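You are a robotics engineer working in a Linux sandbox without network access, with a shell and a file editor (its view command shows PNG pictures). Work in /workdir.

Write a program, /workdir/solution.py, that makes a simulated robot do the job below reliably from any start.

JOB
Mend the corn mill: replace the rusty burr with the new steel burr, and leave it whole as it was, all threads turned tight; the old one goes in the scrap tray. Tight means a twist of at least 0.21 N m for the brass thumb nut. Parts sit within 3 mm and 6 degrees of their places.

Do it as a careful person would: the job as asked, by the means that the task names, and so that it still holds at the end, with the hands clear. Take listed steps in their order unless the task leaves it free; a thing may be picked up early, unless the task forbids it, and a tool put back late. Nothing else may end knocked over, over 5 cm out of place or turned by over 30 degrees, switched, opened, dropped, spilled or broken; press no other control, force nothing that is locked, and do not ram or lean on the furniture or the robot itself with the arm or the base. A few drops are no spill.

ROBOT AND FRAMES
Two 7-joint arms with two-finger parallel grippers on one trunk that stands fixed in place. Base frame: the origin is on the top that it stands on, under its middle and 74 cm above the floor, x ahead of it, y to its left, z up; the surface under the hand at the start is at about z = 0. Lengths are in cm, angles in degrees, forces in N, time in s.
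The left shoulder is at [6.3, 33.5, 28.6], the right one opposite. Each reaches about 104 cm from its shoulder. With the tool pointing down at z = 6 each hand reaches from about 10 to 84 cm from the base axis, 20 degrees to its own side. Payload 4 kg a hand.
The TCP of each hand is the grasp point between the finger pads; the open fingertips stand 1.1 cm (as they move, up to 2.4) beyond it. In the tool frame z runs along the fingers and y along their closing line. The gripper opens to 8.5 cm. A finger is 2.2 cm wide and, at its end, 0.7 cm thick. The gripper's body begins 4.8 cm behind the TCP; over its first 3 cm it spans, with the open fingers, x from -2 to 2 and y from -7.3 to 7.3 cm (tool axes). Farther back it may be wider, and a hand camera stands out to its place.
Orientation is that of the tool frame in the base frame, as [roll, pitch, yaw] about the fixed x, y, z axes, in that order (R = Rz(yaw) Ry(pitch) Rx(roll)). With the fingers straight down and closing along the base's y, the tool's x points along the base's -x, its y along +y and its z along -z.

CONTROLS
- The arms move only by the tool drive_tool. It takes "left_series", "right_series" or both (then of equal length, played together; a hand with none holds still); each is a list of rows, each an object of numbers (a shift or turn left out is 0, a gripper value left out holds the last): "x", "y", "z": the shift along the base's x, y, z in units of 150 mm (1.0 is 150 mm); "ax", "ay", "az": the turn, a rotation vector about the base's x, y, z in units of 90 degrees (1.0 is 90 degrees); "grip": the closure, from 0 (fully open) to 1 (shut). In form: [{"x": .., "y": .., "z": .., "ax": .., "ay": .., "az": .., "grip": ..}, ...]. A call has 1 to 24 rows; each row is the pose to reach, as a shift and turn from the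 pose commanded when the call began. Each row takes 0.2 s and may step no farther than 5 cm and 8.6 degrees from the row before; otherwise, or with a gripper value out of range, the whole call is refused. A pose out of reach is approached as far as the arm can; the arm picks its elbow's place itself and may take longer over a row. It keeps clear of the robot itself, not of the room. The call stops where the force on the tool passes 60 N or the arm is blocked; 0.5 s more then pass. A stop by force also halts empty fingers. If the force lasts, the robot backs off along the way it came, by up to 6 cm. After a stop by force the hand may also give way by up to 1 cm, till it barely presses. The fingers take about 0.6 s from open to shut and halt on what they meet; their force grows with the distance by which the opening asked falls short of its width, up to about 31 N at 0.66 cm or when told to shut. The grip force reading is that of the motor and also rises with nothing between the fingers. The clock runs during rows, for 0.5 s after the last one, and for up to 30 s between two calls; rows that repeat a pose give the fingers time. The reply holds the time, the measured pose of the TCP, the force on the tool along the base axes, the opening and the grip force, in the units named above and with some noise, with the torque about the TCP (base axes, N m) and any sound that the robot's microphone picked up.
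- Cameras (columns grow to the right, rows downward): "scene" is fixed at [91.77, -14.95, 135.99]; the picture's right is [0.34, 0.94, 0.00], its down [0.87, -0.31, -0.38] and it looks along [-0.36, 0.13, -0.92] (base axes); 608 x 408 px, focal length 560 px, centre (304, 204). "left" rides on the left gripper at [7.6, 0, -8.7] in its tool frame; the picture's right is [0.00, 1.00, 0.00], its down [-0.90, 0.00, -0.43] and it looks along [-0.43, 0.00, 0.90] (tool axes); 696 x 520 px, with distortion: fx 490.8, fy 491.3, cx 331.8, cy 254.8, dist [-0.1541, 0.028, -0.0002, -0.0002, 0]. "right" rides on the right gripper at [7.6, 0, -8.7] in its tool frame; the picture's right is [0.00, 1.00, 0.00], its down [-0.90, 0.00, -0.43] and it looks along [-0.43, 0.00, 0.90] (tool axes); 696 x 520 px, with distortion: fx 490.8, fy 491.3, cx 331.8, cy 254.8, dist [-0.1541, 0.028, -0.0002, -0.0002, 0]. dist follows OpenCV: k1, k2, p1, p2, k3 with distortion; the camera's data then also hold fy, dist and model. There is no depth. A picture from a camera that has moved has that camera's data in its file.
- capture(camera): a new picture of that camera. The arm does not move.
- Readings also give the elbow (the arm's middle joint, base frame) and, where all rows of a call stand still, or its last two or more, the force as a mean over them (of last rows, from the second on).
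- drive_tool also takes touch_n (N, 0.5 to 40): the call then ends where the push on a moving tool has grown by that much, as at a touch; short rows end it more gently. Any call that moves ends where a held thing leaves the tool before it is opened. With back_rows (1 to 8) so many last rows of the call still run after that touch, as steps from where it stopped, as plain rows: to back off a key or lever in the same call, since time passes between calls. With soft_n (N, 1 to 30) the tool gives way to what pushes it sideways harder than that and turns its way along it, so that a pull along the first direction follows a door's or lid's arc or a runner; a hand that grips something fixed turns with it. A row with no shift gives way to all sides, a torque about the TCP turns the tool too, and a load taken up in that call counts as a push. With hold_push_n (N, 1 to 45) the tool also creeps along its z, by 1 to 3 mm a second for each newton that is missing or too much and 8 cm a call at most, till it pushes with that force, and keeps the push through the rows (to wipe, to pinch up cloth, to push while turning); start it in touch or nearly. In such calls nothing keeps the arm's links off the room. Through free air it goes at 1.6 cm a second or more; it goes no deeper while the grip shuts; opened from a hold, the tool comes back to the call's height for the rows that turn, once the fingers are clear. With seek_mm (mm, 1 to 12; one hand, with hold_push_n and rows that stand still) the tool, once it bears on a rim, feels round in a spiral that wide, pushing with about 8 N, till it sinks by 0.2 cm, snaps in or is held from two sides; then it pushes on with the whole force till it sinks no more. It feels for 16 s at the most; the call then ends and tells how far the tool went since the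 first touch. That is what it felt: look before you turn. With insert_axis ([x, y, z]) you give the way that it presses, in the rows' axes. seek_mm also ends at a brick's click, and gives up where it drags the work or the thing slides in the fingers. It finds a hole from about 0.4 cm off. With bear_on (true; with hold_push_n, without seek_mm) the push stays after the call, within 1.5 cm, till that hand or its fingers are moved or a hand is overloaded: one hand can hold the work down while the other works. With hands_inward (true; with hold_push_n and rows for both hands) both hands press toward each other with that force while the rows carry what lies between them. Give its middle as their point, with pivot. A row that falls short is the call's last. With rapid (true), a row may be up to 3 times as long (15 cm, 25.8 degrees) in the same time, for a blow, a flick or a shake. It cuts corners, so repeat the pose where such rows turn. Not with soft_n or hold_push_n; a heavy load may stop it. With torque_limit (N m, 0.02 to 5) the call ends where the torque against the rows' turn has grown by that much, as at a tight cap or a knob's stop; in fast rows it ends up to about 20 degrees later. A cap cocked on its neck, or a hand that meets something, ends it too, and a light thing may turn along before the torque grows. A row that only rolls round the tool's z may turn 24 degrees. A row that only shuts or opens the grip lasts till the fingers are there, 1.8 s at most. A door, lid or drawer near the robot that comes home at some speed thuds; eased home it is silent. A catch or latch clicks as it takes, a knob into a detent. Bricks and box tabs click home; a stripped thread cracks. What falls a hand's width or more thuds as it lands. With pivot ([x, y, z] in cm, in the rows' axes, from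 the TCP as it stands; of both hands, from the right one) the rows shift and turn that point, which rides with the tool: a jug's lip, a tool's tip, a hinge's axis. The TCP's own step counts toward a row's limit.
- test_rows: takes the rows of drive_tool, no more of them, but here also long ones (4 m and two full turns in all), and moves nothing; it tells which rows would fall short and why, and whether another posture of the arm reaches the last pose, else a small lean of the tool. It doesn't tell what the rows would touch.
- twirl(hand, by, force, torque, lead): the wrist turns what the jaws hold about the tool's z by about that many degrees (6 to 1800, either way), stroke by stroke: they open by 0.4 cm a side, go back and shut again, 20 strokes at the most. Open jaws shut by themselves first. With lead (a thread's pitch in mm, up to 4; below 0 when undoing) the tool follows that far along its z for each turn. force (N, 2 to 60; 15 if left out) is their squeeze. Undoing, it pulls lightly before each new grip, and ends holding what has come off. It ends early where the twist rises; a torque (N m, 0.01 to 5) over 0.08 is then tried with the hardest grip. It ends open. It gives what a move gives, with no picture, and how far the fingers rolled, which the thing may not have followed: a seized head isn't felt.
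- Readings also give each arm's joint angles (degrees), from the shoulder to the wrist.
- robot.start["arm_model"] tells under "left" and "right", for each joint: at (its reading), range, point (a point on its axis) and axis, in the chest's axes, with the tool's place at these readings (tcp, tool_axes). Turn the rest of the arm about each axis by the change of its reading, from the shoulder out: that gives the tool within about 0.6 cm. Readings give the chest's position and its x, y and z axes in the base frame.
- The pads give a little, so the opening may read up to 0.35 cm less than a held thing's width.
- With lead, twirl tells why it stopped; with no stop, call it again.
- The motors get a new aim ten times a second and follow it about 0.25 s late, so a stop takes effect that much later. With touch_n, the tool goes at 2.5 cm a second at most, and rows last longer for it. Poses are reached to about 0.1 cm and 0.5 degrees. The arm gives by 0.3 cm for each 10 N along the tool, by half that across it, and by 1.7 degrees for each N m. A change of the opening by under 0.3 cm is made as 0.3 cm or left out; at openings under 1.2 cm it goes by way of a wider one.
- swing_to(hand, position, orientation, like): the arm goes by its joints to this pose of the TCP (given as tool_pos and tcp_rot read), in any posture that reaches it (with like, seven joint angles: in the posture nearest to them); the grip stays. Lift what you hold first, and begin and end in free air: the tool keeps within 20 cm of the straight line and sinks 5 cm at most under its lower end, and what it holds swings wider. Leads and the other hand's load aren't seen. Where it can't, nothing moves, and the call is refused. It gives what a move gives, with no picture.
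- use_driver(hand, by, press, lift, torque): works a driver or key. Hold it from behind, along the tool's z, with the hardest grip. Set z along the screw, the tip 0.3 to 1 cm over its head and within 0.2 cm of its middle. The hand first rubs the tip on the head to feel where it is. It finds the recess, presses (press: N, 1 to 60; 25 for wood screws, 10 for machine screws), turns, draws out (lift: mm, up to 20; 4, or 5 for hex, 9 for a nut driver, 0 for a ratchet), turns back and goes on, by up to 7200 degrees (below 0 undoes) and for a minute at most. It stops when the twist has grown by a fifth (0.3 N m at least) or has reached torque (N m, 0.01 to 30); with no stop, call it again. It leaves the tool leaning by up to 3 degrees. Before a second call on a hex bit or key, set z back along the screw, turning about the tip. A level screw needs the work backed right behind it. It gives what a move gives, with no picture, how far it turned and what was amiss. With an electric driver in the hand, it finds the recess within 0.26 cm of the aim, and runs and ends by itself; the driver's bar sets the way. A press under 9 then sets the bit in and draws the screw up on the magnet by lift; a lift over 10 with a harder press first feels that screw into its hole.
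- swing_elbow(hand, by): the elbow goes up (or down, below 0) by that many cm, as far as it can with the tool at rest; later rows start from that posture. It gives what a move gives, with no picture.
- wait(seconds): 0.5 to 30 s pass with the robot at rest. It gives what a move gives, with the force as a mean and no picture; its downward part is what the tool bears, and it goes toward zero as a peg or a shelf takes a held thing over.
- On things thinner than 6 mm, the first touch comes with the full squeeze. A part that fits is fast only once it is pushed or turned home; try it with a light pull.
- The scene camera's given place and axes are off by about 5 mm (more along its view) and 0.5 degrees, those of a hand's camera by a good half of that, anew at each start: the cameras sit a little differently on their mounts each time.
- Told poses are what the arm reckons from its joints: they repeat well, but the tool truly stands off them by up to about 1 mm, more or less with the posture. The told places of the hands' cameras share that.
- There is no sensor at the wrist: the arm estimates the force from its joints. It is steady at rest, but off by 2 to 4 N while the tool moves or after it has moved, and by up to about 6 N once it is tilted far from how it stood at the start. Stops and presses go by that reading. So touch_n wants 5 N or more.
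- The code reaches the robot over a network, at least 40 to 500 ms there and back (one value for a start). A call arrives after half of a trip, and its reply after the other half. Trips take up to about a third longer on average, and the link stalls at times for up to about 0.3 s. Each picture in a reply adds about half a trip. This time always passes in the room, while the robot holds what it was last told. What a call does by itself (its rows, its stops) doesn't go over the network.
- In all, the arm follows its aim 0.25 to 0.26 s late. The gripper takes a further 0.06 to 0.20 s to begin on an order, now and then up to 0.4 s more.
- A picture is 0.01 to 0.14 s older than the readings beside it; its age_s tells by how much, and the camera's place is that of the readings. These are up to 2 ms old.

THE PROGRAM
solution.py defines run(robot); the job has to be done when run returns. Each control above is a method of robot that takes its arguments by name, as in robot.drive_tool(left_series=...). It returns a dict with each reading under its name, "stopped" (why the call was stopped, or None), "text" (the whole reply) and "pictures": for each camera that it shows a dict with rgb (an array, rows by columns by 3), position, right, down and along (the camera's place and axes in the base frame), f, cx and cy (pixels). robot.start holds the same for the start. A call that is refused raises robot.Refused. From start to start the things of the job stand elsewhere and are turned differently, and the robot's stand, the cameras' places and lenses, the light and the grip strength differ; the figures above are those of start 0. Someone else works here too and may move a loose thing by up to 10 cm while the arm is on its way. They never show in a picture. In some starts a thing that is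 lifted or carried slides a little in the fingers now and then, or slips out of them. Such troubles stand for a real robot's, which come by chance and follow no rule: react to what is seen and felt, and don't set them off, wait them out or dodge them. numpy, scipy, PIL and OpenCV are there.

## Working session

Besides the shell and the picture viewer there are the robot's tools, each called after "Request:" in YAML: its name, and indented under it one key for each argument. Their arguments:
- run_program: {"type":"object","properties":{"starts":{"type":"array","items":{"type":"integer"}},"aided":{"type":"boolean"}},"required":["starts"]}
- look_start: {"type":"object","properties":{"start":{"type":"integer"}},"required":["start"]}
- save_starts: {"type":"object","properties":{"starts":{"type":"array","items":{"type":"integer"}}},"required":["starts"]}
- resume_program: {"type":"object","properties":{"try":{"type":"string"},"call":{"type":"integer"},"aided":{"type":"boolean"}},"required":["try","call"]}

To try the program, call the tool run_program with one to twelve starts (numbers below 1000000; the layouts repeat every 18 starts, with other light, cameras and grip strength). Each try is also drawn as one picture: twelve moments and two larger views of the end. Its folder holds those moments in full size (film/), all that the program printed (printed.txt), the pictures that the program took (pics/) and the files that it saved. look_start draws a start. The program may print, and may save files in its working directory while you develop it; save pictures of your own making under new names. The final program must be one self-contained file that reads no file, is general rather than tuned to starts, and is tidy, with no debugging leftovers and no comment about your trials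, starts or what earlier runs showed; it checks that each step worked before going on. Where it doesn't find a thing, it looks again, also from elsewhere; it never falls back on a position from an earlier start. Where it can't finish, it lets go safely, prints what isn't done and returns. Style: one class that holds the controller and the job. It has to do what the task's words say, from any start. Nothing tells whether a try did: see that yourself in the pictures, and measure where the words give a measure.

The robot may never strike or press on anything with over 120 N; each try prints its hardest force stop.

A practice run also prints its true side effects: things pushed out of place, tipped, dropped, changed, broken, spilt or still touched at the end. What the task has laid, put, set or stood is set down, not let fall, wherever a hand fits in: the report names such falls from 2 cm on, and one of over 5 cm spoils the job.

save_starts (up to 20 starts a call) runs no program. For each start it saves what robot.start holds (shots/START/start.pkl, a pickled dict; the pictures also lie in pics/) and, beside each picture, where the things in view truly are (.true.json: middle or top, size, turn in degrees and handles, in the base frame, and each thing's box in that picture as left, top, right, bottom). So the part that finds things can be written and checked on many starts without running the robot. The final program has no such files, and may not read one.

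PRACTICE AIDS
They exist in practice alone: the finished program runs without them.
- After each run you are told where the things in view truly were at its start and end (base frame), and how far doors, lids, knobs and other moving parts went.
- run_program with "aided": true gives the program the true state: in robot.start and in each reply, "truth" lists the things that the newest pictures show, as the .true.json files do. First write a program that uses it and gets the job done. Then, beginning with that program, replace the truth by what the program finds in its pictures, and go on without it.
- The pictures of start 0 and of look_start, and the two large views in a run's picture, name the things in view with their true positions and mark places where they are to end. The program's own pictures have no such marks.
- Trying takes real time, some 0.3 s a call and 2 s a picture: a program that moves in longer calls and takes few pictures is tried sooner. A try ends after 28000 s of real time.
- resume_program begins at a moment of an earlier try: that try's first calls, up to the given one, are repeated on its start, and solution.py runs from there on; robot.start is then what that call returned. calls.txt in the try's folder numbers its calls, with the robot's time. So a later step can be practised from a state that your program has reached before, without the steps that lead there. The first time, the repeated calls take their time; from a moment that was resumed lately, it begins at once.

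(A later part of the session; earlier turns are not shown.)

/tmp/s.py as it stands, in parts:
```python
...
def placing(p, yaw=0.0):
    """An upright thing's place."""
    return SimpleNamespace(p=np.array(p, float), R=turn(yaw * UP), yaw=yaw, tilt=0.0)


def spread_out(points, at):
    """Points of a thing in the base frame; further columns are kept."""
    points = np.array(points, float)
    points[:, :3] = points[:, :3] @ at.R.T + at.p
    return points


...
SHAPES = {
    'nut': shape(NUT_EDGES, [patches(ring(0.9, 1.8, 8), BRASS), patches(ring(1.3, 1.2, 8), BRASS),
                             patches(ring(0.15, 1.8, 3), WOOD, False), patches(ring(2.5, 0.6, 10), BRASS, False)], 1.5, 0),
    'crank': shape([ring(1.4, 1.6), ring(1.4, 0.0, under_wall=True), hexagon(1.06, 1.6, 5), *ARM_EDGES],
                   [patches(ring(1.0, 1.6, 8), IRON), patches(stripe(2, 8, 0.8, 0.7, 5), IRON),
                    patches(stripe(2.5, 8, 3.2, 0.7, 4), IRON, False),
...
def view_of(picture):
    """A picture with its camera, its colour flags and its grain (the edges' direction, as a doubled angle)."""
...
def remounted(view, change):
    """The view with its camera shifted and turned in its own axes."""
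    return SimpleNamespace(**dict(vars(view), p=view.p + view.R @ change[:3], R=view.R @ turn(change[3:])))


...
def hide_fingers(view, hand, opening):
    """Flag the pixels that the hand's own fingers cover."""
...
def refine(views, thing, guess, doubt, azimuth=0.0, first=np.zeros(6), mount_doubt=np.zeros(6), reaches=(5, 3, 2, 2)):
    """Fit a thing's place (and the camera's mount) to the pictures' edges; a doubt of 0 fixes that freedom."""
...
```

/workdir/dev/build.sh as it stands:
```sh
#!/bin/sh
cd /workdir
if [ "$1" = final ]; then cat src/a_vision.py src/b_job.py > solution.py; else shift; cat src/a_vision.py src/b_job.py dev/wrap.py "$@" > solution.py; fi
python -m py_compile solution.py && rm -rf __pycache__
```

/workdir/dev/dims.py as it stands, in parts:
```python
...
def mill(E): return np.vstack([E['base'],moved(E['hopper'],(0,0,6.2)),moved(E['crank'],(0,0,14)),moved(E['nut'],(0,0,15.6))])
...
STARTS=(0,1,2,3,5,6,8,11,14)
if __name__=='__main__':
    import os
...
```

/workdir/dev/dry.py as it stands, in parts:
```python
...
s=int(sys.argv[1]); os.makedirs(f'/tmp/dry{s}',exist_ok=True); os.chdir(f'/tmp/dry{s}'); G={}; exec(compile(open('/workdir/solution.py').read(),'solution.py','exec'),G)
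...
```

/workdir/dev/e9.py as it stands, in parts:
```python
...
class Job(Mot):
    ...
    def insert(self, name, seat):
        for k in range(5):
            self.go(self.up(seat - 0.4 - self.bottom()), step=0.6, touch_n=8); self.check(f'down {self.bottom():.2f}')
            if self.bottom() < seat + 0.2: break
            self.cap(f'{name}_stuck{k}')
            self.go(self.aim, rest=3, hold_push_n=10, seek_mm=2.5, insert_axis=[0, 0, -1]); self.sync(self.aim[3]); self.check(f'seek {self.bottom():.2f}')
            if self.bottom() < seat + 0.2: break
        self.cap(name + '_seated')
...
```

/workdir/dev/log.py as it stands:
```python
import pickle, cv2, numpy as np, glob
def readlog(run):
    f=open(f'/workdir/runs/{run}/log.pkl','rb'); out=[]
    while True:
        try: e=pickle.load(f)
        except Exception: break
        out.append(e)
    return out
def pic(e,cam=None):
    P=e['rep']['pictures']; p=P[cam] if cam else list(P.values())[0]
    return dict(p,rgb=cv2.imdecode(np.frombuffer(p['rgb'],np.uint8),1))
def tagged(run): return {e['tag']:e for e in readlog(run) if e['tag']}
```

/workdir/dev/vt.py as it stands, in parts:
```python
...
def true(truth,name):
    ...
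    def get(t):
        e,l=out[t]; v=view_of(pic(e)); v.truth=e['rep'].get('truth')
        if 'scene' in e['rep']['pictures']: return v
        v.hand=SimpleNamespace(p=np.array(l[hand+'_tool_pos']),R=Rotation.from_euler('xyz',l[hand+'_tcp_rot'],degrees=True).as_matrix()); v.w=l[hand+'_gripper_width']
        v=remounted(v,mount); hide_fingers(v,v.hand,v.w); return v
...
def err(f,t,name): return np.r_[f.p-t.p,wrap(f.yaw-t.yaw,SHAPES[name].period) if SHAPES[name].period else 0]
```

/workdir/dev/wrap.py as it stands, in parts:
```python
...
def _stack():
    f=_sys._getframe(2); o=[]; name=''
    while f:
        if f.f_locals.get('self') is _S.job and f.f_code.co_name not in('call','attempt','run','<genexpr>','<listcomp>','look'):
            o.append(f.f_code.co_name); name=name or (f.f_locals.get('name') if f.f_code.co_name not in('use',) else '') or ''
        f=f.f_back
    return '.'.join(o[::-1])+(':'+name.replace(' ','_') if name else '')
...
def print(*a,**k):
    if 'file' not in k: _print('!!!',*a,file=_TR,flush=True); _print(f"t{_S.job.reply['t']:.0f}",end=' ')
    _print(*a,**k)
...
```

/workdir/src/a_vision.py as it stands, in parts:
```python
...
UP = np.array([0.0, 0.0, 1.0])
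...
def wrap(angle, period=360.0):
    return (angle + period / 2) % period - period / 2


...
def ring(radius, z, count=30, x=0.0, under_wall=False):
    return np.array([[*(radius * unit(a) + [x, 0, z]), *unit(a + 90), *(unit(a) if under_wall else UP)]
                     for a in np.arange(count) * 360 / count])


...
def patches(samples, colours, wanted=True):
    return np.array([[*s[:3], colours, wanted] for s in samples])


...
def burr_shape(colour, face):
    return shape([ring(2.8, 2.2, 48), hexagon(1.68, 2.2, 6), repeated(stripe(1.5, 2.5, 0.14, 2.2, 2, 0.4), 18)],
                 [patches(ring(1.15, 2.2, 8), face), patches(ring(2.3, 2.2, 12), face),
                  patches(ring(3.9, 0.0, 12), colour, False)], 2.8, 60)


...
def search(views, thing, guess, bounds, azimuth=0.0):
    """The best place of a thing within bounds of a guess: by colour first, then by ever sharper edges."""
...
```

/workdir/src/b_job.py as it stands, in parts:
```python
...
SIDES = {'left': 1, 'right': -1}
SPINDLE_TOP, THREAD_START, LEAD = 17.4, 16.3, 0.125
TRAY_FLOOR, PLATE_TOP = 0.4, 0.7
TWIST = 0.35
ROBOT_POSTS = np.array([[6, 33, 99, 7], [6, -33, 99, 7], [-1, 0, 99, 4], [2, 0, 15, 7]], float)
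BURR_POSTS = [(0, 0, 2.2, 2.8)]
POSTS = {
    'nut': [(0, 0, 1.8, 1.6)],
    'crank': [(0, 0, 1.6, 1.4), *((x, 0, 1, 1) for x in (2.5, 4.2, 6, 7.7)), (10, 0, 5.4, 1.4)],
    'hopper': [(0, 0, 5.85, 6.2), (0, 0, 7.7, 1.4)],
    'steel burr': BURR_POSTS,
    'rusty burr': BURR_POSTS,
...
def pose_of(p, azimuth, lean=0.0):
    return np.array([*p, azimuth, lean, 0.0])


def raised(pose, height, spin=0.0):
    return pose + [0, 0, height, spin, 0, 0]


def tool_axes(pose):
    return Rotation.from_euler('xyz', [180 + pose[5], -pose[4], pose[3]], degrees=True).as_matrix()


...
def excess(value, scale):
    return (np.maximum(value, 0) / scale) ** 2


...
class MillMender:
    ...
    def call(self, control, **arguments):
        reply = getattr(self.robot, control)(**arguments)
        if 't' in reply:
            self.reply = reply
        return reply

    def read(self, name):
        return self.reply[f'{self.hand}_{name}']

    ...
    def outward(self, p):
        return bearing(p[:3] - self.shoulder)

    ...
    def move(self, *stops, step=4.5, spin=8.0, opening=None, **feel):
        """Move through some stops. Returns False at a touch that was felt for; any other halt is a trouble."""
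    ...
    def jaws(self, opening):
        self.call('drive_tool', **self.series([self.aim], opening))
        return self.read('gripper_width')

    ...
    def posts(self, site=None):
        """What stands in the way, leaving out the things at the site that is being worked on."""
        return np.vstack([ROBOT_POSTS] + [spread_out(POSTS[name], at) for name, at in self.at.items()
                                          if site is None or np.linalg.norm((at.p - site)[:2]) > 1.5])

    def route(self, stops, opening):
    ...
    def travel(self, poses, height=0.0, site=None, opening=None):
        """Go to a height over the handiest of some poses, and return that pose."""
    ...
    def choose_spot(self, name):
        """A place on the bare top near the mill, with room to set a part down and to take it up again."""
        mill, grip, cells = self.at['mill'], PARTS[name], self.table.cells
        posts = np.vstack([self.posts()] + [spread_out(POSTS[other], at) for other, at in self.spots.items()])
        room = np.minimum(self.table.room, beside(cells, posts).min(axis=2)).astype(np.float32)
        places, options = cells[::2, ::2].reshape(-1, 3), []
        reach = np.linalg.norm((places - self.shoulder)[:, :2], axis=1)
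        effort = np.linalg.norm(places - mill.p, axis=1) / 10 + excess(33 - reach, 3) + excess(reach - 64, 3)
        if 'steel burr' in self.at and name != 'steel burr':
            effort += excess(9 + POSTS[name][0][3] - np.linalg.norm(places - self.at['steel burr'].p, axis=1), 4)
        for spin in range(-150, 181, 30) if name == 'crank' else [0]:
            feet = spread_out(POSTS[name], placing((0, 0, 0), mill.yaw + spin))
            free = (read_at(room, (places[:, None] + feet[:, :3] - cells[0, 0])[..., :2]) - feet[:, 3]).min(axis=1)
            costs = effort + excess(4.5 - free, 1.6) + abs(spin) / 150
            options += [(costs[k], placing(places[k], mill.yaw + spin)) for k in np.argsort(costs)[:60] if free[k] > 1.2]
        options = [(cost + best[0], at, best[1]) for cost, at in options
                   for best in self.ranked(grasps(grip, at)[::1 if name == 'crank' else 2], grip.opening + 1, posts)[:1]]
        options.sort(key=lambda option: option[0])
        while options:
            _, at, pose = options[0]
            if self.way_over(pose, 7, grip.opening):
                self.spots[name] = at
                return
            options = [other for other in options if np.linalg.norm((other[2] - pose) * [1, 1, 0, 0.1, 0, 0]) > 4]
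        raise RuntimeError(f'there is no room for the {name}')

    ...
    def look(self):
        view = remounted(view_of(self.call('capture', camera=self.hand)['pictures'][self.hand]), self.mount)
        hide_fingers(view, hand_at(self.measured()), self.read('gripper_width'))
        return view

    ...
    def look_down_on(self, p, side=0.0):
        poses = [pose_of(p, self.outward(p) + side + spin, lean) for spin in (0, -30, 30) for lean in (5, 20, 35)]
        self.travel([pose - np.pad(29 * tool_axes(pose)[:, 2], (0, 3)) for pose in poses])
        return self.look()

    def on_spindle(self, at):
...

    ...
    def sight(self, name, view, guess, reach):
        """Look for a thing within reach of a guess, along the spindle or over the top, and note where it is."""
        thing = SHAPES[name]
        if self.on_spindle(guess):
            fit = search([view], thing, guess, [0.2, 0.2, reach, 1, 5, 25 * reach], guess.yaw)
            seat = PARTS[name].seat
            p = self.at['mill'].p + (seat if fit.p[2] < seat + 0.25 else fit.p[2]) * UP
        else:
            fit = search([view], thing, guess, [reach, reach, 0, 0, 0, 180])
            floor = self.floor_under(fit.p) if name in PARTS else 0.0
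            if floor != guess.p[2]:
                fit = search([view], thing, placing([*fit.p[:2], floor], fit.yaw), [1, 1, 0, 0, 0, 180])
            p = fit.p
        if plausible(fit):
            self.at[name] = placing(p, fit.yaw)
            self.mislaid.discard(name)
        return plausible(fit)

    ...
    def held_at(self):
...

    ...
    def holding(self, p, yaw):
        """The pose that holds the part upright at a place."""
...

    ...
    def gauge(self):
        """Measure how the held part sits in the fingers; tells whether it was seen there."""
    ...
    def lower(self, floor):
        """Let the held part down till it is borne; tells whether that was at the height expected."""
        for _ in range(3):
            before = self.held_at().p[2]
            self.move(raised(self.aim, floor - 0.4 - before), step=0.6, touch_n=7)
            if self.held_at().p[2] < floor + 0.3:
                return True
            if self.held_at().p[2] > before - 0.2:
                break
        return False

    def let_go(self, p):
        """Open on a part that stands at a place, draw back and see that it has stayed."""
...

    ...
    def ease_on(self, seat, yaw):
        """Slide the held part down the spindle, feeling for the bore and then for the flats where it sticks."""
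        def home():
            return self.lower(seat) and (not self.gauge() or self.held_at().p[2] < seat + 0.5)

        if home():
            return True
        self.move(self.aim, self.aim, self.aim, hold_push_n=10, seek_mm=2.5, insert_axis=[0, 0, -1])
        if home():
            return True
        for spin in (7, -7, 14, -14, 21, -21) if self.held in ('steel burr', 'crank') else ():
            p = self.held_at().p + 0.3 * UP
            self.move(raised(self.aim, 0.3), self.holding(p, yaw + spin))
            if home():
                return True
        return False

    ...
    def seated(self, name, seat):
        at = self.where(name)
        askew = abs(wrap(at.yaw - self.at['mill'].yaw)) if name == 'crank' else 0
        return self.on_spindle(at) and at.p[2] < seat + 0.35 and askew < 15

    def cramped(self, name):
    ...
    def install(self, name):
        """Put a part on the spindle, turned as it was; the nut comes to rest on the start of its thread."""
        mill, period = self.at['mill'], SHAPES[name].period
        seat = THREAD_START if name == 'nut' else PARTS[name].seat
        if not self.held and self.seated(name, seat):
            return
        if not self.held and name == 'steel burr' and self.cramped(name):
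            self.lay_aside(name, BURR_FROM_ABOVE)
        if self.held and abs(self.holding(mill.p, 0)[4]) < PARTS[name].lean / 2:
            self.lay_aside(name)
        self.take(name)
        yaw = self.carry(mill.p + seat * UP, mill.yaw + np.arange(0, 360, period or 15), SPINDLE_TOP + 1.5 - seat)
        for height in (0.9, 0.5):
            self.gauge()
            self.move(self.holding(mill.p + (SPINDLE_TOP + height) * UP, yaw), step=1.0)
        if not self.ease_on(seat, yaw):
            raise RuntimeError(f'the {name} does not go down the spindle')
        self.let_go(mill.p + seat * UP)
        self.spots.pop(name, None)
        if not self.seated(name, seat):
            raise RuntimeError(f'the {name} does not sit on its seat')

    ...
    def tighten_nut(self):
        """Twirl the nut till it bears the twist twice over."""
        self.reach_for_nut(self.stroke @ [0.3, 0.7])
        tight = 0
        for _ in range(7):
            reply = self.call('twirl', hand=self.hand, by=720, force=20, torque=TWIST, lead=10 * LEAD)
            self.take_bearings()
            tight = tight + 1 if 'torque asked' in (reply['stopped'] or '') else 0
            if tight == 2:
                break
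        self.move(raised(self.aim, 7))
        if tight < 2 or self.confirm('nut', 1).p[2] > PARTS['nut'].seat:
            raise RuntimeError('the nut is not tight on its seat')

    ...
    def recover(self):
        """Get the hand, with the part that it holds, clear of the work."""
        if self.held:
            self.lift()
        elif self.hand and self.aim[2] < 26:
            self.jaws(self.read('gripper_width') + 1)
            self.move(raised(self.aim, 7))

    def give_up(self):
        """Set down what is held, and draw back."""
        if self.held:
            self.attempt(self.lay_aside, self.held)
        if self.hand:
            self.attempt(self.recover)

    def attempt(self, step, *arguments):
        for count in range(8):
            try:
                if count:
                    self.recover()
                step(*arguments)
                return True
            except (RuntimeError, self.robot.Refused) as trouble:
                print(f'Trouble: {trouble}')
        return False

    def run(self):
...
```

```bash
cd /workdir/dev && cat > q7.py <<'E'
from vt import *
import glob,os
for run in sorted(glob.glob('/workdir/runs/'+sys.argv[1]+'_*')):
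    run=os.path.basename(run); L=readlog(run); last=None; prev=None; o=[]
    for e in L:
        r=e['rep']
        if 't' in r: last=r
        if last is None: continue
        hs=[h for h in('left','right') if last[h+'_grasp_force']>15]
        if not hs: prev=None; continue
        hand=hs[0]
        if r.get('truth') and r.get('pictures'):
            tp=np.array(last[hand+'_tool_pos']); w=last[hand+'_gripper_width']
            for name,W in (('nut',3.0),('crank',1.6),('hopper',2.45),('rusty burr',5.5),('steel burr',5.5)):
                t=true(r['truth'],name)
                if t is None or abs(w-W)>0.25 or np.linalg.norm((t.p-tp)[:2])>3.5 or (W>5 and np.linalg.norm(t.p-tp)>5): continue
                R=Rotation.from_euler('xyz',last[hand+'_tcp_rot'],degrees=True).as_matrix(); p=(t.p-tp)@R
                if prev is not None and prev[0]==name:
                    d=p-prev[1]
                    if abs(d[2])>0.17 or abs(d[0])>0.25: o.append(f"   {name} {prev[2]} t{prev[4]:.0f} -> {e['tag']} t{last['t']:.0f} d {d.round(2)} tilt {prev[3]}->{t.tilt}")
                prev=(name,p,e['tag'],t.tilt,last['t'])
    print(run,L[-1]['n']); print('\n'.join(o))
E
python q7.py 009; sed -n 128,170p e9.py; cat ../runs/010_start16/calls.txt | sed -n 64,70p | cut -c1-400
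```

```text
009_start0 102

009_start1 132
   rusty burr old_off_grip t156 -> old_lifted t158 d [-0.25  0.04  0.33] tilt 0->1
009_start10 3

009_start11 132

009_start13 3

009_start14 179

009_start16 3

009_start2 163

009_start3 114

009_start5 158

009_start6 158

009_start8 166
   hopper hopper_lifted t148 -> hopper_park_over t151 d [-0.04  0.06  0.21] tilt 0->0
        q = self.aim.copy(); q[3] = az; q[:3] = p - tool_axes(q) @ self.off; return q
    def set_down(self, name, p, az, tag):
        g = self.unwind(self.holding(p, az)); self.travel(g + [0, 0, 3.5 if name == 'old' else 1.5, 0, 0, 0]); self.cap(tag + '_over'); self.check('over spot')
        self.go(g - [0, 0, 0.6, 0, 0, 0], step=0.5, touch_n=6); self.check('down')
        self.jaws(OPEN[name]); self.held = None; self.at[name] = (p, self.aim[3] + self.dyaw)
        self.go(self.up(7)); self.cap(tag + '_left'); self.show('left', NAMES[name])
    def lift_off(self, name):
        self.go(self.up(19.0 - SEAT[name]), step=1.5); self.cap(name + '_lifted'); self.check('lifted')
    def fetch(self, name, choices=None):
        p, yaw = self.at[name]
        g = self.best_az(name, p, choices(yaw), OPEN[name] + 0.6)
        self.travel(g + [0, 0, 7, 0, 0, 0], grip=OPEN[name] + 1); self.cap(name + '_look'); p2, yaw2 = self.true(name); p2[2] = 0
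        self.show('look', NAMES[name])
        if np.linalg.norm(p2 - p) > 1.0:
            print('MOVED', name, p, p2); self.at[name] = (p2, yaw2); return self.fetch(name, choices)
        self.at[name] = (p2, yaw2); g = self.unwind(grasp_pose(name, p2, yaw2 + 180 if name == 'crank' else g[3]))
        if name == 'crank': g[2] = 2.6
        self.pick(name, g, name + '_fetch')
    def over_spindle(self, name, period, az0):
        def goal(z):
            p, yaw = self.true(name); m = self.measured(); R = tool_axes(m); self.off = (p - m[:3]) @ R; self.dyaw = yaw - m[3]
            az = az0 + (wrap(self.yaw - self.dyaw - az0, period) if period else 0)
            return self.unwind(self.holding(self.M + [0, 0, z], az))
        self.travel(goal(18.8)); self.cap(name + '_hover'); self.check('hover')
        g = goal(18.0)
        if name == 'crank': g[4] -= 0
        self.go(g, step=1); self.cap(name + '_hover2'); self.check('hover2')
    def bottom(self): m = self.measured(); return (m[:3] + tool_axes(m) @ self.off)[2]
    def insert(self, name, seat):
        for k in range(5):
            self.go(self.up(seat - 0.4 - self.bottom()), step=0.6, touch_n=8); self.check(f'down {self.bottom():.2f}')
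            if self.bottom() < seat + 0.2: break
            self.cap(f'{name}_stuck{k}')
            self.go(self.aim, rest=3, hold_push_n=10, seek_mm=2.5, insert_axis=[0, 0, -1]); self.sync(self.aim[3]); self.check(f'seek {self.bottom():.2f}')
            if self.bottom() < seat + 0.2: break
        self.cap(name + '_seated')
    def release(self, name):
        self.jaws(OPEN[name]); self.held = None; self.at[name] = (self.M + [0, 0, SEAT[name]], self.yaw)
        self.go(self.up(7)); self.cap(name + '_done'); self.show('released', NAMES[name])
    def run(self):
        T = self.T; self.M = M = np.array(T['mill hopper']['centre']) * [1, 1, 0]; self.yaw = yaw = T['mill hopper']['yaw']; self.held = None
        self.setup('left' if yaw > 80 else 'right', M)
        c = M + 8 * unit(yaw); self.swing(mk(c + [0, 0, 46], self.out(c), 25)); self.cap('survey')
64 148.5 s capture
65 149.0 s test_rows
66 152.5 s drive_tool
67 154.0 s drive_tool
68 154.2 s capture
69 156.1 s drive_tool
70 156.3 s capture
```

```bash
cd /workdir && python - <<'E'
import re
a=open('src/a_vision.py').read(); b=open('src/b_job.py').read()
def rep(s,o,n):
    assert s.count(o)==1,(s.count(o),o); return s.replace(o,n)
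a=rep(a,"[patches(ring(1.15, 2.2, 8), face), patches(ring(2.3, 2.2, 12), face),","[patches(ring(1.25, 2.2, 6), face), patches(ring(2.25, 2.2, 18), face),")
b=rep(b,"TWIST = 0.35\n","""TWISTS = (0.35, 0.35, 0.35, 0.31, 0.31, 0.27, 0.27)     # N m; the lower ones are for fingers that slip
CRANK_DRAG = 2.0                                        # how far the nut takes the crank round with it
""")
b=rep(b,"[[6, 33, 99, 7], [6, -33, 99, 7],","[[6, 33, 99, 9], [6, -33, 99, 9],")
b=rep(b,"""        effort = np.linalg.norm(places - mill.p, axis=1) / 10 + excess(33 - reach, 3) + excess(reach - 64, 3)
""","""        from_other_arm = np.linalg.norm((places - self.shoulder * [1, -1, 1])[:, :2], axis=1)
        effort = (np.linalg.norm(places - mill.p, axis=1) / 10 + excess(33 - reach, 3) + excess(reach - 64, 3)
                  + excess(21 - from_other_arm, 2))
""")
b=rep(b,"fit = search([view], thing, guess, [0.2, 0.2, reach, 1, 5, 25 * reach], guess.yaw)",
"""droop = 14 if name == 'crank' else 5
            fit = search([view], thing, guess, [0.2, 0.2, reach, 1, droop, 25 * reach], guess.yaw)""")
b=rep(b,"""            self.move(raised(self.aim, floor - 0.4 - before), step=0.6, touch_n=7)
            if self.held_at().p[2] < floor + 0.3:
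                return True
""","""            borne = not self.move(raised(self.aim, floor - 0.4 - before), step=0.6, touch_n=7)
            self.gauge()
            if self.held_at().p[2] < floor + (0.35 if borne else 0.15):
                return True
""")
b=rep(b,"""        def home():
            return self.lower(seat) and (not self.gauge() or self.held_at().p[2] < seat + 0.5)

        if home():
            return True
        self.move(self.aim, self.aim, self.aim, hold_push_n=10, seek_mm=2.5, insert_axis=[0, 0, -1])
        if home():
            return True
""","""        if self.lower(seat):
            return True
        self.move(self.aim, self.aim, self.aim, hold_push_n=10, seek_mm=2.5, insert_axis=[0, 0, -1])
        if self.lower(seat):
            return True
""")
b=rep(b,"""            if home():
                return True
        return False""","""            if self.lower(seat):
                return True
        return False""")
b=rep(b,"""        askew = abs(wrap(at.yaw - self.at['mill'].yaw)) if name == 'crank' else 0
        return self.on_spindle(at) and at.p[2] < seat + 0.35 and askew < 15
""","""        askew = abs(wrap(at.yaw - self.at['mill'].yaw - CRANK_DRAG)) if name == 'crank' else 0
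        return self.on_spindle(at) and at.p[2] < seat + 0.35 and askew < 2.8
""")
b=rep(b,"""        self.let_go(mill.p + seat * UP)
""","""        if name == 'crank':
            self.move(self.holding(self.held_at().p + 0.15 * UP, mill.yaw + CRANK_DRAG))
        self.let_go(mill.p + seat * UP)
""")
b=rep(b,"""        for _ in range(7):
            reply = self.call('twirl', hand=self.hand, by=720, force=20, torque=TWIST, lead=10 * LEAD)
""","""        for twist in TWISTS:
            reply = self.call('twirl', hand=self.hand, by=540, force=20, torque=twist, lead=10 * LEAD)
""")
b=rep(b,"""        elif self.hand and self.aim[2] < 26:
            self.jaws(self.read('gripper_width') + 1)
            self.move(raised(self.aim, 7))
""","""        elif self.hand and self.aim[2] < 26:
            if self.read('grasp_force') > 5:
                self.jaws(self.read('gripper_width') + 1)
            self.move(raised(self.aim, 7))
""")
b=rep(b,"""        if self.hand:
            self.attempt(self.recover)

    def attempt(self, step, *arguments):
        for count in range(8):
            try:
                if count:
                    self.recover()
                step(*arguments)
                return True
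            except (RuntimeError, self.robot.Refused) as trouble:
                print(f'Trouble: {trouble}')
        return False
""","""        self.works(self.recover)

    def works(self, step, *arguments):
        try:
            step(*arguments)
        except (RuntimeError, self.robot.Refused) as trouble:
            print(f'Trouble: {trouble}')
            return False
        return True

    def attempt(self, *step):
        for _ in range(8):
            if self.works(*step):
                return True
            self.works(self.recover)
        return False
""")
open('src/a_vision.py','w').write(a); open('src/b_job.py','w').write(b)
w=open('dev/wrap.py').read()
w=rep(w,"('call','attempt','run',","('call','attempt','works','run',")
open('dev/wrap.py','w').write(w)
E
cat dev/t_hand.py | head -50; cat dev/dry.py | head -80
```

```text
from vt import *
cal=pickle.load(open('/workdir/dev/cal2.pkl','rb')); rng=np.random.default_rng(1); S={}
FLAT={'nut':'nut_park_left nut_look crank_pre','crank':'crank_park_left crank_look','hopper':'hopper_pre hopper_park_left hopper_look hopper_done','steel burr':'survey burr_look burr_done','rusty burr':'old_pre old_tray_left','tray':'survey old_tray_left old_tray_over','mill':'survey cal0','leaflet':'survey'}
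HELD={'nut':'nut_lifted nut_park_over nut_hover nut_hover2 nut_seated','crank':'crank_off_grip crank_lifted crank_park_over crank_hover crank_hover2 crank_seated crank_pre crank_done','hopper':'hopper_off_grip hopper_lifted hopper_park_over hopper_hover hopper_hover2 hopper_seated','steel burr':'burr_fetch_grip burr_hover burr_hover2 burr_seated','rusty burr':'old_lifted old_tray_over'}
for s in cal:
    o,get=views(f'009_start{s}',cal[s][0])
    for mode,U in(('flat',FLAT),('held',HELD)):
      for name,tags in U.items():
        for t in tags.split():
            if t not in o or (s,t)==(0,'burr_fetch_grip'): continue
            v=get(t); tr=true(v.truth,name)
            if not tr: continue
            t0=time.time()
            if mode=='flat':
                f=search([v],SHAPES[name],placing(tr.p+np.r_[rng.uniform(-9,9,2),0],rng.uniform(-180,180)),[12,12,0,0,0,180])
            else:
                az=bearing(v.hand.R[:,0]); g=placing(tr.p+turn(az*UP)@(rng.uniform(-.4,.4,3)*[1,.3,1]),tr.yaw+rng.uniform(-8,8)*(0.3 if name=='crank' else 1)); g.R=turn(rng.uniform(-3,3)*unit(az+90))@g.R
                f=search([v],SHAPES[name],g,[.8,.3,.8,1,10,20],az)
            e=err(f,tr,name); S.setdefault((mode,name),[]).append([*e,f.tilt-tr.tilt,f.edges,f.colours,time.time()-t0])
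            if np.abs(e[:3]).max()>0.2 or abs(e[3])>2.5 or abs(f.tilt-tr.tilt)>3 or f.edges<0.35 or f.colours<0.6: print(s,mode,name,t,np.round(e,2).tolist(),round(f.tilt,1),tr.tilt,round(f.edges,2),round(f.colours,2))
for k,x in S.items():
    x=np.array(x); print(k,len(x),'mad',np.round(np.median(abs(x[:,:5]),0)*1.48,2),'edges',np.round(np.percentile(x[:,5],[0,10,50]),2),'col',np.round(np.percentile(x[:,6],[0,10,50]),2),'t',round(x[:,7].mean(),2))
"""dry run with a fake robot and fake fits, to catch python errors and see the plans"""
import sys,pickle,json,numpy as np,time,os
from scipy.spatial.transform import Rotation
s=int(sys.argv[1]); os.makedirs(f'/tmp/dry{s}',exist_ok=True); os.chdir(f'/tmp/dry{s}'); G={}; exec(compile(open('/workdir/solution.py').read(),'solution.py','exec'),G)
globals().update({k:v for k,v in G.items() if k not in('print','run','__builtins__')})
st0=pickle.load(open(f'/workdir/shots/{s}/start.pkl','rb')); T=[]
for c in ['left','right','scene']: T+=json.load(open(f'/workdir/shots/{s}/pics/000_{c}.true.json'))['things']
W={n:_true(T,n) for n in _N}; M=W['mill']
if W['leaflet'] is None: W['leaflet']=placing([-12,M.p[1],0],90)
for n in('nut','crank','hopper','rusty burr'): W[n]=placing(M.p+PARTS[n].seat*UP,M.yaw)
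W['steel burr'].p[2]=0
class R:
    class Refused(Exception): pass
    def __init__(self):
        self.start=st0; self.st={k:v for k,v in st0.items() if k not in('pictures','truth')}; self.st['pictures']={}; self.held=None; self.turned=0
    def hand(self,h): return SimpleNamespace(p=np.array(self.st[h+'_tool_pos'],float),R=Rotation.from_euler('xyz',self.st[h+'_tcp_rot'],degrees=True).as_matrix())
    def drive_tool(self,**k):
        self.st['stopped']=None
        for h in('left','right'):
            rows=k.get(h+'_series')
            if not rows: continue
            assert len(rows)<=24; json.dumps(k)
            V=np.array([[r.get(a,0) for a in('x','y','z','ax','ay','az')] for r in [{}]+rows]); d=np.diff(V,axis=0)
            assert np.linalg.norm(d[:,:3],axis=1).max()*15<=5, 'step'
            a=np.linalg.norm(d[:,3:],axis=1).max()*90
            if a>8.6 and (np.abs(d[:,3:5]).max()>1e-4 or a>24): print('turn step',a)
            H=self.hand(h); self.st[h+'_tool_pos']=list(H.p+V[-1,:3]*15)
            self.st[h+'_tcp_rot']=list(Rotation.from_matrix(turn(V[-1,3:]*90)@H.R).as_euler('xyz',degrees=True)); H=self.hand(h)
            if self.held:
                Rr=H.R@self.hold.R; W[self.held]=SimpleNamespace(p=H.p+H.R@self.hold.p,R=Rr,yaw=bearing(Rr[:,0]))
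                p=W[self.held].p
                if 'touch_n' in k and V[-1,2]<0:
                    fl=(16.3 if self.held=='nut' else PARTS[self.held].seat) if np.hypot(*(p-M.p)[:2])<1 else 0.4 if np.hypot(*(p-W['tray'].p)[:2])<3 else 0
                    if p[2]<fl: self.st[h+'_tool_pos'][2]+=fl-p[2]; p[2]=fl; self.st['stopped']='touch'
            if 'grip' in rows[-1]:
                w=8.53*(1-rows[-1]['grip'])
                if w<0.1:
                    n=min(PARTS,key=lambda n:np.linalg.norm(W[n].p+PARTS[n].height*UP-(PARTS[n].back)*unit(bearing(H.R[:,0]))-H.p)); w=PARTS[n].width
                    self.held=n; self.hold=SimpleNamespace(p=(W[n].p-H.p)@H.R,R=H.R.T@W[n].R)
                else: self.held=None
                self.st[h+'_gripper_width']=w
            self.st[h+'_joint angles']=[0]*7
        self.st['t']+=0.2*len(rows or k['left_series'])+0.8
        return dict(self.st)
    def swing_to(self,hand,position,orientation,like=None):
        json.dumps([position,orientation,like]); self.st[hand+'_tool_pos']=position; self.st[hand+'_tcp_rot']=orientation; self.st['t']+=8; return dict(self.st)
    def swing_elbow(self,**k): return dict(self.st)
    def capture(self,camera):
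        p=dict(st0['pictures'][camera])
        if camera!='scene': p=dict(st0['pictures']['scene'])
        return dict(stopped=None,text='',pictures={camera:p})
    def test_rows(self,**k):
        json.dumps(k); return dict(stopped=None,text='every row',pictures={})
    def twirl(self,**k): json.dumps(k); W['nut'].p[2]=15.6; return dict(self.st,stopped='torque asked')
def fake(views,thing,guess,*a,**k):
    n=[n for n in SHAPES if SHAPES[n] is thing][0]; w=W[n]; yaw=guess.yaw+wrap(w.yaw-guess.yaw,thing.period) if thing.period else guess.yaw
    return SimpleNamespace(p=w.p.copy(),R=turn((yaw-w.yaw)*UP)@w.R,yaw=yaw,tilt=0,x=np.zeros(12),edges=1,colours=1)
G['search']=G['refine']=fake; G['hide_fingers']=lambda *a:None
G['labels_at']=lambda v,uv:(((uv-M.p)@unit(M.yaw+90)>-15)&(np.linalg.norm(uv-M.p,axis=-1)<36))*1; G['project']=lambda v,p:p
G['run'](R())
```

```bash
cd /workdir && python - <<'E'
b=open('src/b_job.py').read()
def rep(s,o,n):
    assert s.count(o)==1,(s.count(o),o); return s.replace(o,n)
b=rep(b,"(0.35 if borne else 0.15)","(0.45 if borne else 0.15)")
b=rep(b,"self.holding(self.held_at().p + 0.15 * UP, mill.yaw + CRANK_DRAG)","self.holding(self.held_at().p, mill.yaw + CRANK_DRAG)")
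open('src/b_job.py','w').write(b)
E
cat > dev/t_re.py <<'E'
"""re-fit logged pictures with the current vision code: python t_re.py RUN name tagpart"""
from vt import *
import glob,os
def logviews(run,want):
    last=None
    for e in readlog(run):
        r=e['rep']
        if 't' in r: last=r
        if r.get('pictures') and r.get('truth') and want(e['tag'] or '') and 'scene' not in r['pictures']:
            h=list(r['pictures'])[0]; v=remounted(view_of(pic(e)),e['mount']); v.truth=r['truth']
            v.hand=SimpleNamespace(p=np.array(last[h+'_tool_pos']),R=Rotation.from_euler('xyz',last[h+'_tcp_rot'],degrees=True).as_matrix()); v.w=last[h+'_gripper_width']
            hide_fingers(v,v.hand,v.w); v.tag=e['tag']; v.n=e['n']; yield v
if __name__=='__main__':
  S={}
  for run in sorted(glob.glob('/workdir/runs/'+sys.argv[1]+'_*')):
    run=os.path.basename(run)
    for v in logviews(run,lambda t:'burr' in t or ('crank' in t and 'gauge' not in t)):
        name=v.tag.split(':')[-1].replace('_',' '); t=true(v.truth,name)
        if t is None: continue
        if 'burr' in name:
            f=refine([v],SHAPES[name],t,[.2,.2,.2,0,0,3]); S.setdefault((name,t.p[2]>5),[]).append([f.edges,f.colours,0,0])
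        elif t.p[2]>5:
          for droop in (5,14):
            f=search([v],SHAPES[name],placing(t.p+[0,0,0.3],t.yaw+2),[0.2,0.2,0.8,1,droop,20],t.yaw); e=err(f,t,name)
            S.setdefault((name,droop,t.tilt>6),[]).append([f.edges,f.colours,e[2],e[3]])
  for k,x in S.items():
    x=np.array(x); print(k,len(x),*[np.percentile(x[:,i],[0,5,50,95,100]).round(2) for i in range(4)])
E
cd dev && python t_re.py 010
```

```text
('crank', 5, False) 35 [0.55 0.6  0.66 0.72 0.74] [0.83 0.83 0.92 1.   1.  ] [-0.24 -0.17 -0.01  0.09  0.1 ] [-0.35 -0.3  -0.08  0.31  0.49]
('crank', 14, False) 35 [0.6  0.61 0.67 0.72 0.74] [0.83 0.83 0.92 1.   1.  ] [-0.19 -0.13 -0.    0.08  0.09] [-0.34 -0.3  -0.07  0.31  0.49]
('rusty burr', np.True_) 55 [0.14 0.28 0.76 0.85 0.87] [0.53 0.59 0.73 0.89 0.96] [0. 0. 0. 0. 0.] [0. 0. 0. 0. 0.]
('rusty burr', np.False_) 35 [0.24 0.32 0.95 0.98 0.98] [0.88 0.92 1.   1.   1.  ] [0. 0. 0. 0. 0.] [0. 0. 0. 0. 0.]
('steel burr', np.False_) 46 [0.29 0.35 0.95 0.98 0.99] [0.67 0.69 1.   1.   1.  ] [0. 0. 0. 0. 0.] [0. 0. 0. 0. 0.]
('steel burr', np.True_) 44 [0.28 0.31 0.86 0.89 0.91] [0.8 0.8 1.  1.  1. ] [0. 0. 0. 0. 0.] [0. 0. 0. 0. 0.]
('crank', 5, True) 9 [0.31 0.31 0.47 0.6  0.6 ] [0.75 0.75 0.89 1.   1.  ] [-0.17 -0.09  0.11  0.32  0.35] [-2.26 -2.1  -0.91 -0.13  0.02]
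('crank', 14, True) 9 [0.59 0.59 0.72 0.75 0.75] [0.67 0.7  1.   1.   1.  ] [-0.02 -0.01  0.02  0.09  0.1 ] [-0.87 -0.86 -0.75 -0.37 -0.34]
```

```bash
cd /workdir && grep -h "fit .* burr" runs/010_*/trace.txt | sed -E 's/.*ERR.* yaw (-?[0-9.]+) true.*/\1/' | awk '{k=int($1/3+100.5)-100; c[k*3]++} END{for(i in c) print i,c[i]}' | sort -n; sh dev/build.sh dev && python dev/dry.py 10 | tail -3 && grep SPOT /tmp/dry10/trace.txt; python dev/dry.py 16 | tail -2;  grep SPOT /tmp/dry16/trace.txt; python dev/dry.py 13 | tail -2;  grep SPOT /tmp/dry13/trace.txt
```

```text
-3 1
0 194
3 1
6 1
21 1
t337 The mill is mended.
t337 cpu 6
   SPOT hopper -2 -16 0 90
   SPOT crank 28 -4 0 90
   SPOT nut 28 -26 0 90
   SPOT steel burr 20 -4 0 90
t376 Not done: check the work.
t376 cpu 5
   SPOT hopper 24 -24 0 90
   SPOT crank 0 -14 0 -30
   SPOT nut -6 -18 0 90
t314 The mill is mended.
t314 cpu 5
   SPOT hopper -2 -16 0 90
   SPOT crank 28 -10 0 90
   SPOT nut 28 -26 0 90
```

```bash
cd /workdir && grep -B3 -A3 -m2 '!!!' /tmp/dry16/trace.txt | cut -c1-200; grep -h "fit .* burr" runs/010_*/trace.txt | grep -E "yaw (-?[3-9]|-?[12][0-9])\.[0-9] true"; python - <<'E'
import sys; sys.path.insert(0,'/workdir/dev')
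from log import *
for s in (10,13,16):
    L=readlog(f'010_start{s}'); T={}
    for e in L[:12]:
        for t in e['rep'].get('truth') or []: T.setdefault(t['name'],t)
    print(s,{k:(v.get('centre',v.get('top')),v['yaw']) for k,v in T.items() if k in('steel burr','scrap','leaflet','mill hopper')})
E
grep SPOT runs/010_start1[036]/trace.txt
```

```text
      fit nut [17.00 -7.00 15.60] yaw 0.0 tilt 0.0 e1.00 c1.00
234 t312 inspect.where.look_down_on.travel.regroup.move:tray  [17.00 -7.00 41.00 | -15 0.0 -0.0] F0 0 0 Mz0.01 w4.3 J0 0 0 0 0 0 0 e71  
235 t320 inspect.where.look_down_on.travel.regroup.swing_over:tray swing_to [17.00 1.00 46.00 | -72 25.0 0.0] F0 0 0 Mz0.01 w4.3 J0 0 0 0 0 0 0 e71  
!!! Trouble: the arm finds no way there
236 t328 inspect.where.look_down_on.travel.regroup.swing_over:tray swing_to [17.00 1.00 46.00 | -72 25.0 0.0] F0 0 0 Mz0.01 w4.3 J0 0 0 0 0 0 0 e71  
!!! Trouble: the arm finds no way there
237 t336 inspect.where.look_down_on.travel.regroup.swing_over:tray swing_to [17.00 1.00 46.00 | -72 25.0 0.0] F0 0 0 Mz0.01 w4.3 J0 0 0 0 0 0 0 e71  
!!! Trouble: the arm finds no way there
238 t344 inspect.where.look_down_on.travel.regroup.swing_over:tray swing_to [17.00 1.00 46.00 | -72 25.0 0.0] F0 0 0 Mz0.01 w4.3 J0 0 0 0 0 0 0 e71  
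      fit steel burr [43.75 14.79 0.00] yaw 16.9 tilt 0.0 e0.75 c1.00 ERR 0.05 -0.01 0.00 yaw 4.9 true tilt 0
      fit steel burr [54.93 -34.47 0.00] yaw 6.5 tilt 0.0 e0.92 c0.92 ERR -0.07 -0.07 0.00 yaw 19.5 true tilt 0
10 {'steel burr': ([26.2, -12.5, 1.1], -32.0), 'mill hopper': ([17.0, -17.0, 10.0], 90.0), 'scrap': ([14.6, 9.8, 0.4], -79.0), 'leaflet': ([-21.8, -7.6, 13.3], 80.0)}
13 {'steel burr': ([21.0, -2.7, 1.1], 166.0), 'mill hopper': ([17.0, -17.0, 10.0], 90.0), 'scrap': ([16.3, 15.7, 0.4], 77.0), 'leaflet': ([-17.0, -30.6, 13.3], 104.0)}
16 {'steel burr': ([24.5, 6.1, 1.1], 136.0), 'mill hopper': ([17.0, -7.0, 10.0], 90.0), 'scrap': ([13.1, 18.6, 0.4], 91.0), 'leaflet': ([-23.3, -1.3, 13.3], 96.0)}
runs/010_start10/trace.txt:   SPOT hopper -2 -18 0 90
runs/010_start10/trace.txt:   SPOT crank 28 -4 0 90
runs/010_start10/trace.txt:   SPOT nut 28 -26 0 90
runs/010_start10/trace.txt:   SPOT steel burr 20 -32 0 90
runs/010_start13/trace.txt:   SPOT hopper 0 -16 0 90
runs/010_start13/trace.txt:   SPOT crank 28 -10 0 90
runs/010_start13/trace.txt:   SPOT nut 28 -26 0 90
runs/010_start16/trace.txt:   SPOT hopper 22 -26 0 90
runs/010_start16/trace.txt:   SPOT crank 4 -16 0 150
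runs/010_start16/trace.txt:   SPOT nut 28 -16 0 90
```

```bash
cd /workdir && grep -B6 -A12 "yaw 19.5 true" runs/010_*/trace.txt | cut -c1-220
```

```text
runs/010_start1/trace.txt-126 t212 install.take.reach_for.travel.move:steel_burr  [57.59 -32.18 10.10 | 55 8.5 -0.2] F1 0 -1 Mz0.07 w7.55 J-32 48 -49 94 37 50 26 e57  
runs/010_start1/trace.txt-127 t215 install.take.reach_for.travel.move:steel_burr  [50.75 -37.65 9.98 | 118 33.2 -0.3] F2 0 -1 Mz0.33 w7.55 J-51 72 -73 79 35 82 101 e42  
runs/010_start1/trace.txt-128 PIC install.take.reach_for.confirm:steel_burr
runs/010_start1/trace.txt-      fit steel burr [50.62 -37.29 0.00] yaw -13.8 tilt 0.0 e0.97 c1.00 ERR -0.08 -0.09 0.00 yaw 0.2 true tilt 0
runs/010_start1/trace.txt-129 t216 install.take.reach_for.move:steel_burr  [50.76 -37.59 5.46 | 116 33.4 0.0] F2 1 -1 Mz0.41 w6.6 J-51 76 -70 80 38 78 101 e40  
runs/010_start1/trace.txt-130 PIC install.take.reach_for.confirm:steel_burr
runs/010_start1/trace.txt:      fit steel burr [54.93 -34.47 0.00] yaw 6.5 tilt 0.0 e0.92 c0.92 ERR -0.07 -0.07 0.00 yaw 19.5 true tilt 0
runs/010_start1/trace.txt-!!! Trouble: the steel burr has moved
runs/010_start1/trace.txt-131 t218 recover.jaws  [50.75 -37.58 5.44 | 116 33.3 -0.1] F2 1 -1 Mz0.38 w7.55 J-51 76 -70 80 38 78 101 e40  
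runs/010_start1/trace.txt-132 t218 recover.move  [50.74 -37.64 12.48 | 116 33.1 -0.1] F1 -1 -3 Mz0.13 w7.6 J-52 70 -74 79 34 84 100 e44  
runs/010_start1/trace.txt-133 t221 install.take.reach_for.travel.move:steel_burr  [54.58 -34.73 9.98 | 36 33.2 -0.3] F2 1 -1 Mz0.15 w7.6 J-51 43 -47 120 25 7 30 e60  
runs/010_start1/trace.txt-134 PIC install.take.reach_for.confirm:steel_burr
runs/010_start1/trace.txt-      fit steel burr [54.89 -34.44 0.00] yaw -13.4 tilt 0.0 e0.95 c1.00 ERR -0.11 -0.04 0.00 yaw -0.4 true tilt 0
runs/010_start1/trace.txt-135 t223 install.take.reach_for.move:steel_burr  [54.48 -34.51 5.46 | 17 32.9 0.0] F2 -0 -0 Mz0.12 w6.6 J-27 40 -21 128 10 -16 20 e61  
runs/010_start1/trace.txt-136 PIC install.take.reach_for.confirm:steel_burr
runs/010_start1/trace.txt-      fit steel burr [54.91 -34.45 0.00] yaw -13.5 tilt 0.0 e0.92 c1.00 ERR -0.09 -0.05 0.00 yaw -0.5 true tilt 0
runs/010_start1/trace.txt-137 t224 install.take.reach_for.move:steel_burr  [54.54 -34.55 4.96 | 17 32.9 -0.1] F2 0 0 Mz0.0 w6.6 J-26 41 -20 128 10 -16 20 e61  
runs/010_start1/trace.txt-138 t225 install.take.reach_for.move:steel_burr  [54.47 -34.49 2.99 | 17 32.9 -0.1] F2 0 0 Mz0.09 w6.55 J-25 44 -19 129 10 -20 21 e59  
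runs/010_start1/trace.txt-139 t227 install.take.pinch.jaws:steel_burr  [54.51 -34.58 3.00 | 17 32.9 -0.1] F3 -1 -0 Mz0.14 w5.53 J-25 44 -19 129 10 -20 21 e59  
```

```bash
cd /workdir && python - <<'E'
b=open('src/b_job.py').read()
def rep(s,o,n):
    assert s.count(o)==1,(s.count(o),o); return s.replace(o,n)
b=rep(b,"ROBOT_POSTS = np.array([[6, 33, 99, 9], [6, -33, 99, 9], [-1, 0, 99, 4], [2, 0, 15, 7]], float)\n",
"ROBOT_POSTS = np.array([[6, 33, 99, 7], [6, -33, 99, 9], [-1, 0, 99, 4], [2, 0, 15, 7]], float)     # for the left arm\n")
b=rep(b,"""        return np.vstack([ROBOT_POSTS] + [spread_out(POSTS[name], at) for name, at in self.at.items()
                                          if site is None or np.linalg.norm((at.p - site)[:2]) > 1.5])
""","""        things = [spread_out(POSTS[name], at) for name, at in self.at.items()
                  if site is None or np.linalg.norm((at.p - site)[:2]) > 1.5]
        return np.vstack([ROBOT_POSTS * [1, SIDES[self.hand], 1, 1], *things])
""")
b=rep(b,"""        poses = [pose_of(p, self.outward(p) + side + spin, lean) for spin in (0, -30, 30) for lean in (5, 20, 35)]
        self.travel([pose - np.pad(29 * tool_axes(pose)[:, 2], (0, 3)) for pose in poses])
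        return self.look()
""","""        \"\"\"Look at a place from above and to one side, or else from wherever the arm can get to.\"\"\"
        def poses(spins):
            at_place = [pose_of(p, self.outward(p) + side + spin, lean) for spin in spins for lean in (5, 20, 35)]
            return [pose - np.pad(29 * tool_axes(pose)[:, 2], (0, 3)) for pose in at_place]

        if not self.works(self.travel, poses((0, -30, 30))):
            self.works(self.travel, poses(range(60, 301, 30)))
        return self.look()
""")
open('src/b_job.py','w').write(b)
E
sh dev/build.sh dev && for s in 10 13 16 0 5; do python dev/dry.py $s | tail -3 && grep SPOT /tmp/dry$s/trace.txt; done
```

```text
t337 The mill is mended.
t337 cpu 6
   SPOT hopper -2 -16 0 90
   SPOT crank 28 -4 0 90
   SPOT nut 28 -26 0 90
   SPOT steel burr 20 -4 0 90
t314 The mill is mended.
t314 cpu 5
   SPOT hopper -2 -16 0 90
   SPOT crank 28 -10 0 90
   SPOT nut 28 -26 0 90
t315 The mill is mended.
t315 cpu 5
   SPOT hopper 24 -24 0 90
   SPOT crank 0 -14 0 -30
   SPOT nut -6 -18 0 90
t325 The mill is mended.
t325 cpu 5
   SPOT hopper 23 -6 0 45
   SPOT crank 57 -2 0 105
   SPOT nut 35 8 0 45
t307 The mill is mended.
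t307 cpu 5
   SPOT hopper 30 -12 0 0
   SPOT crank 46 -12 0 -30
   SPOT nut 62 -28 0 0
```

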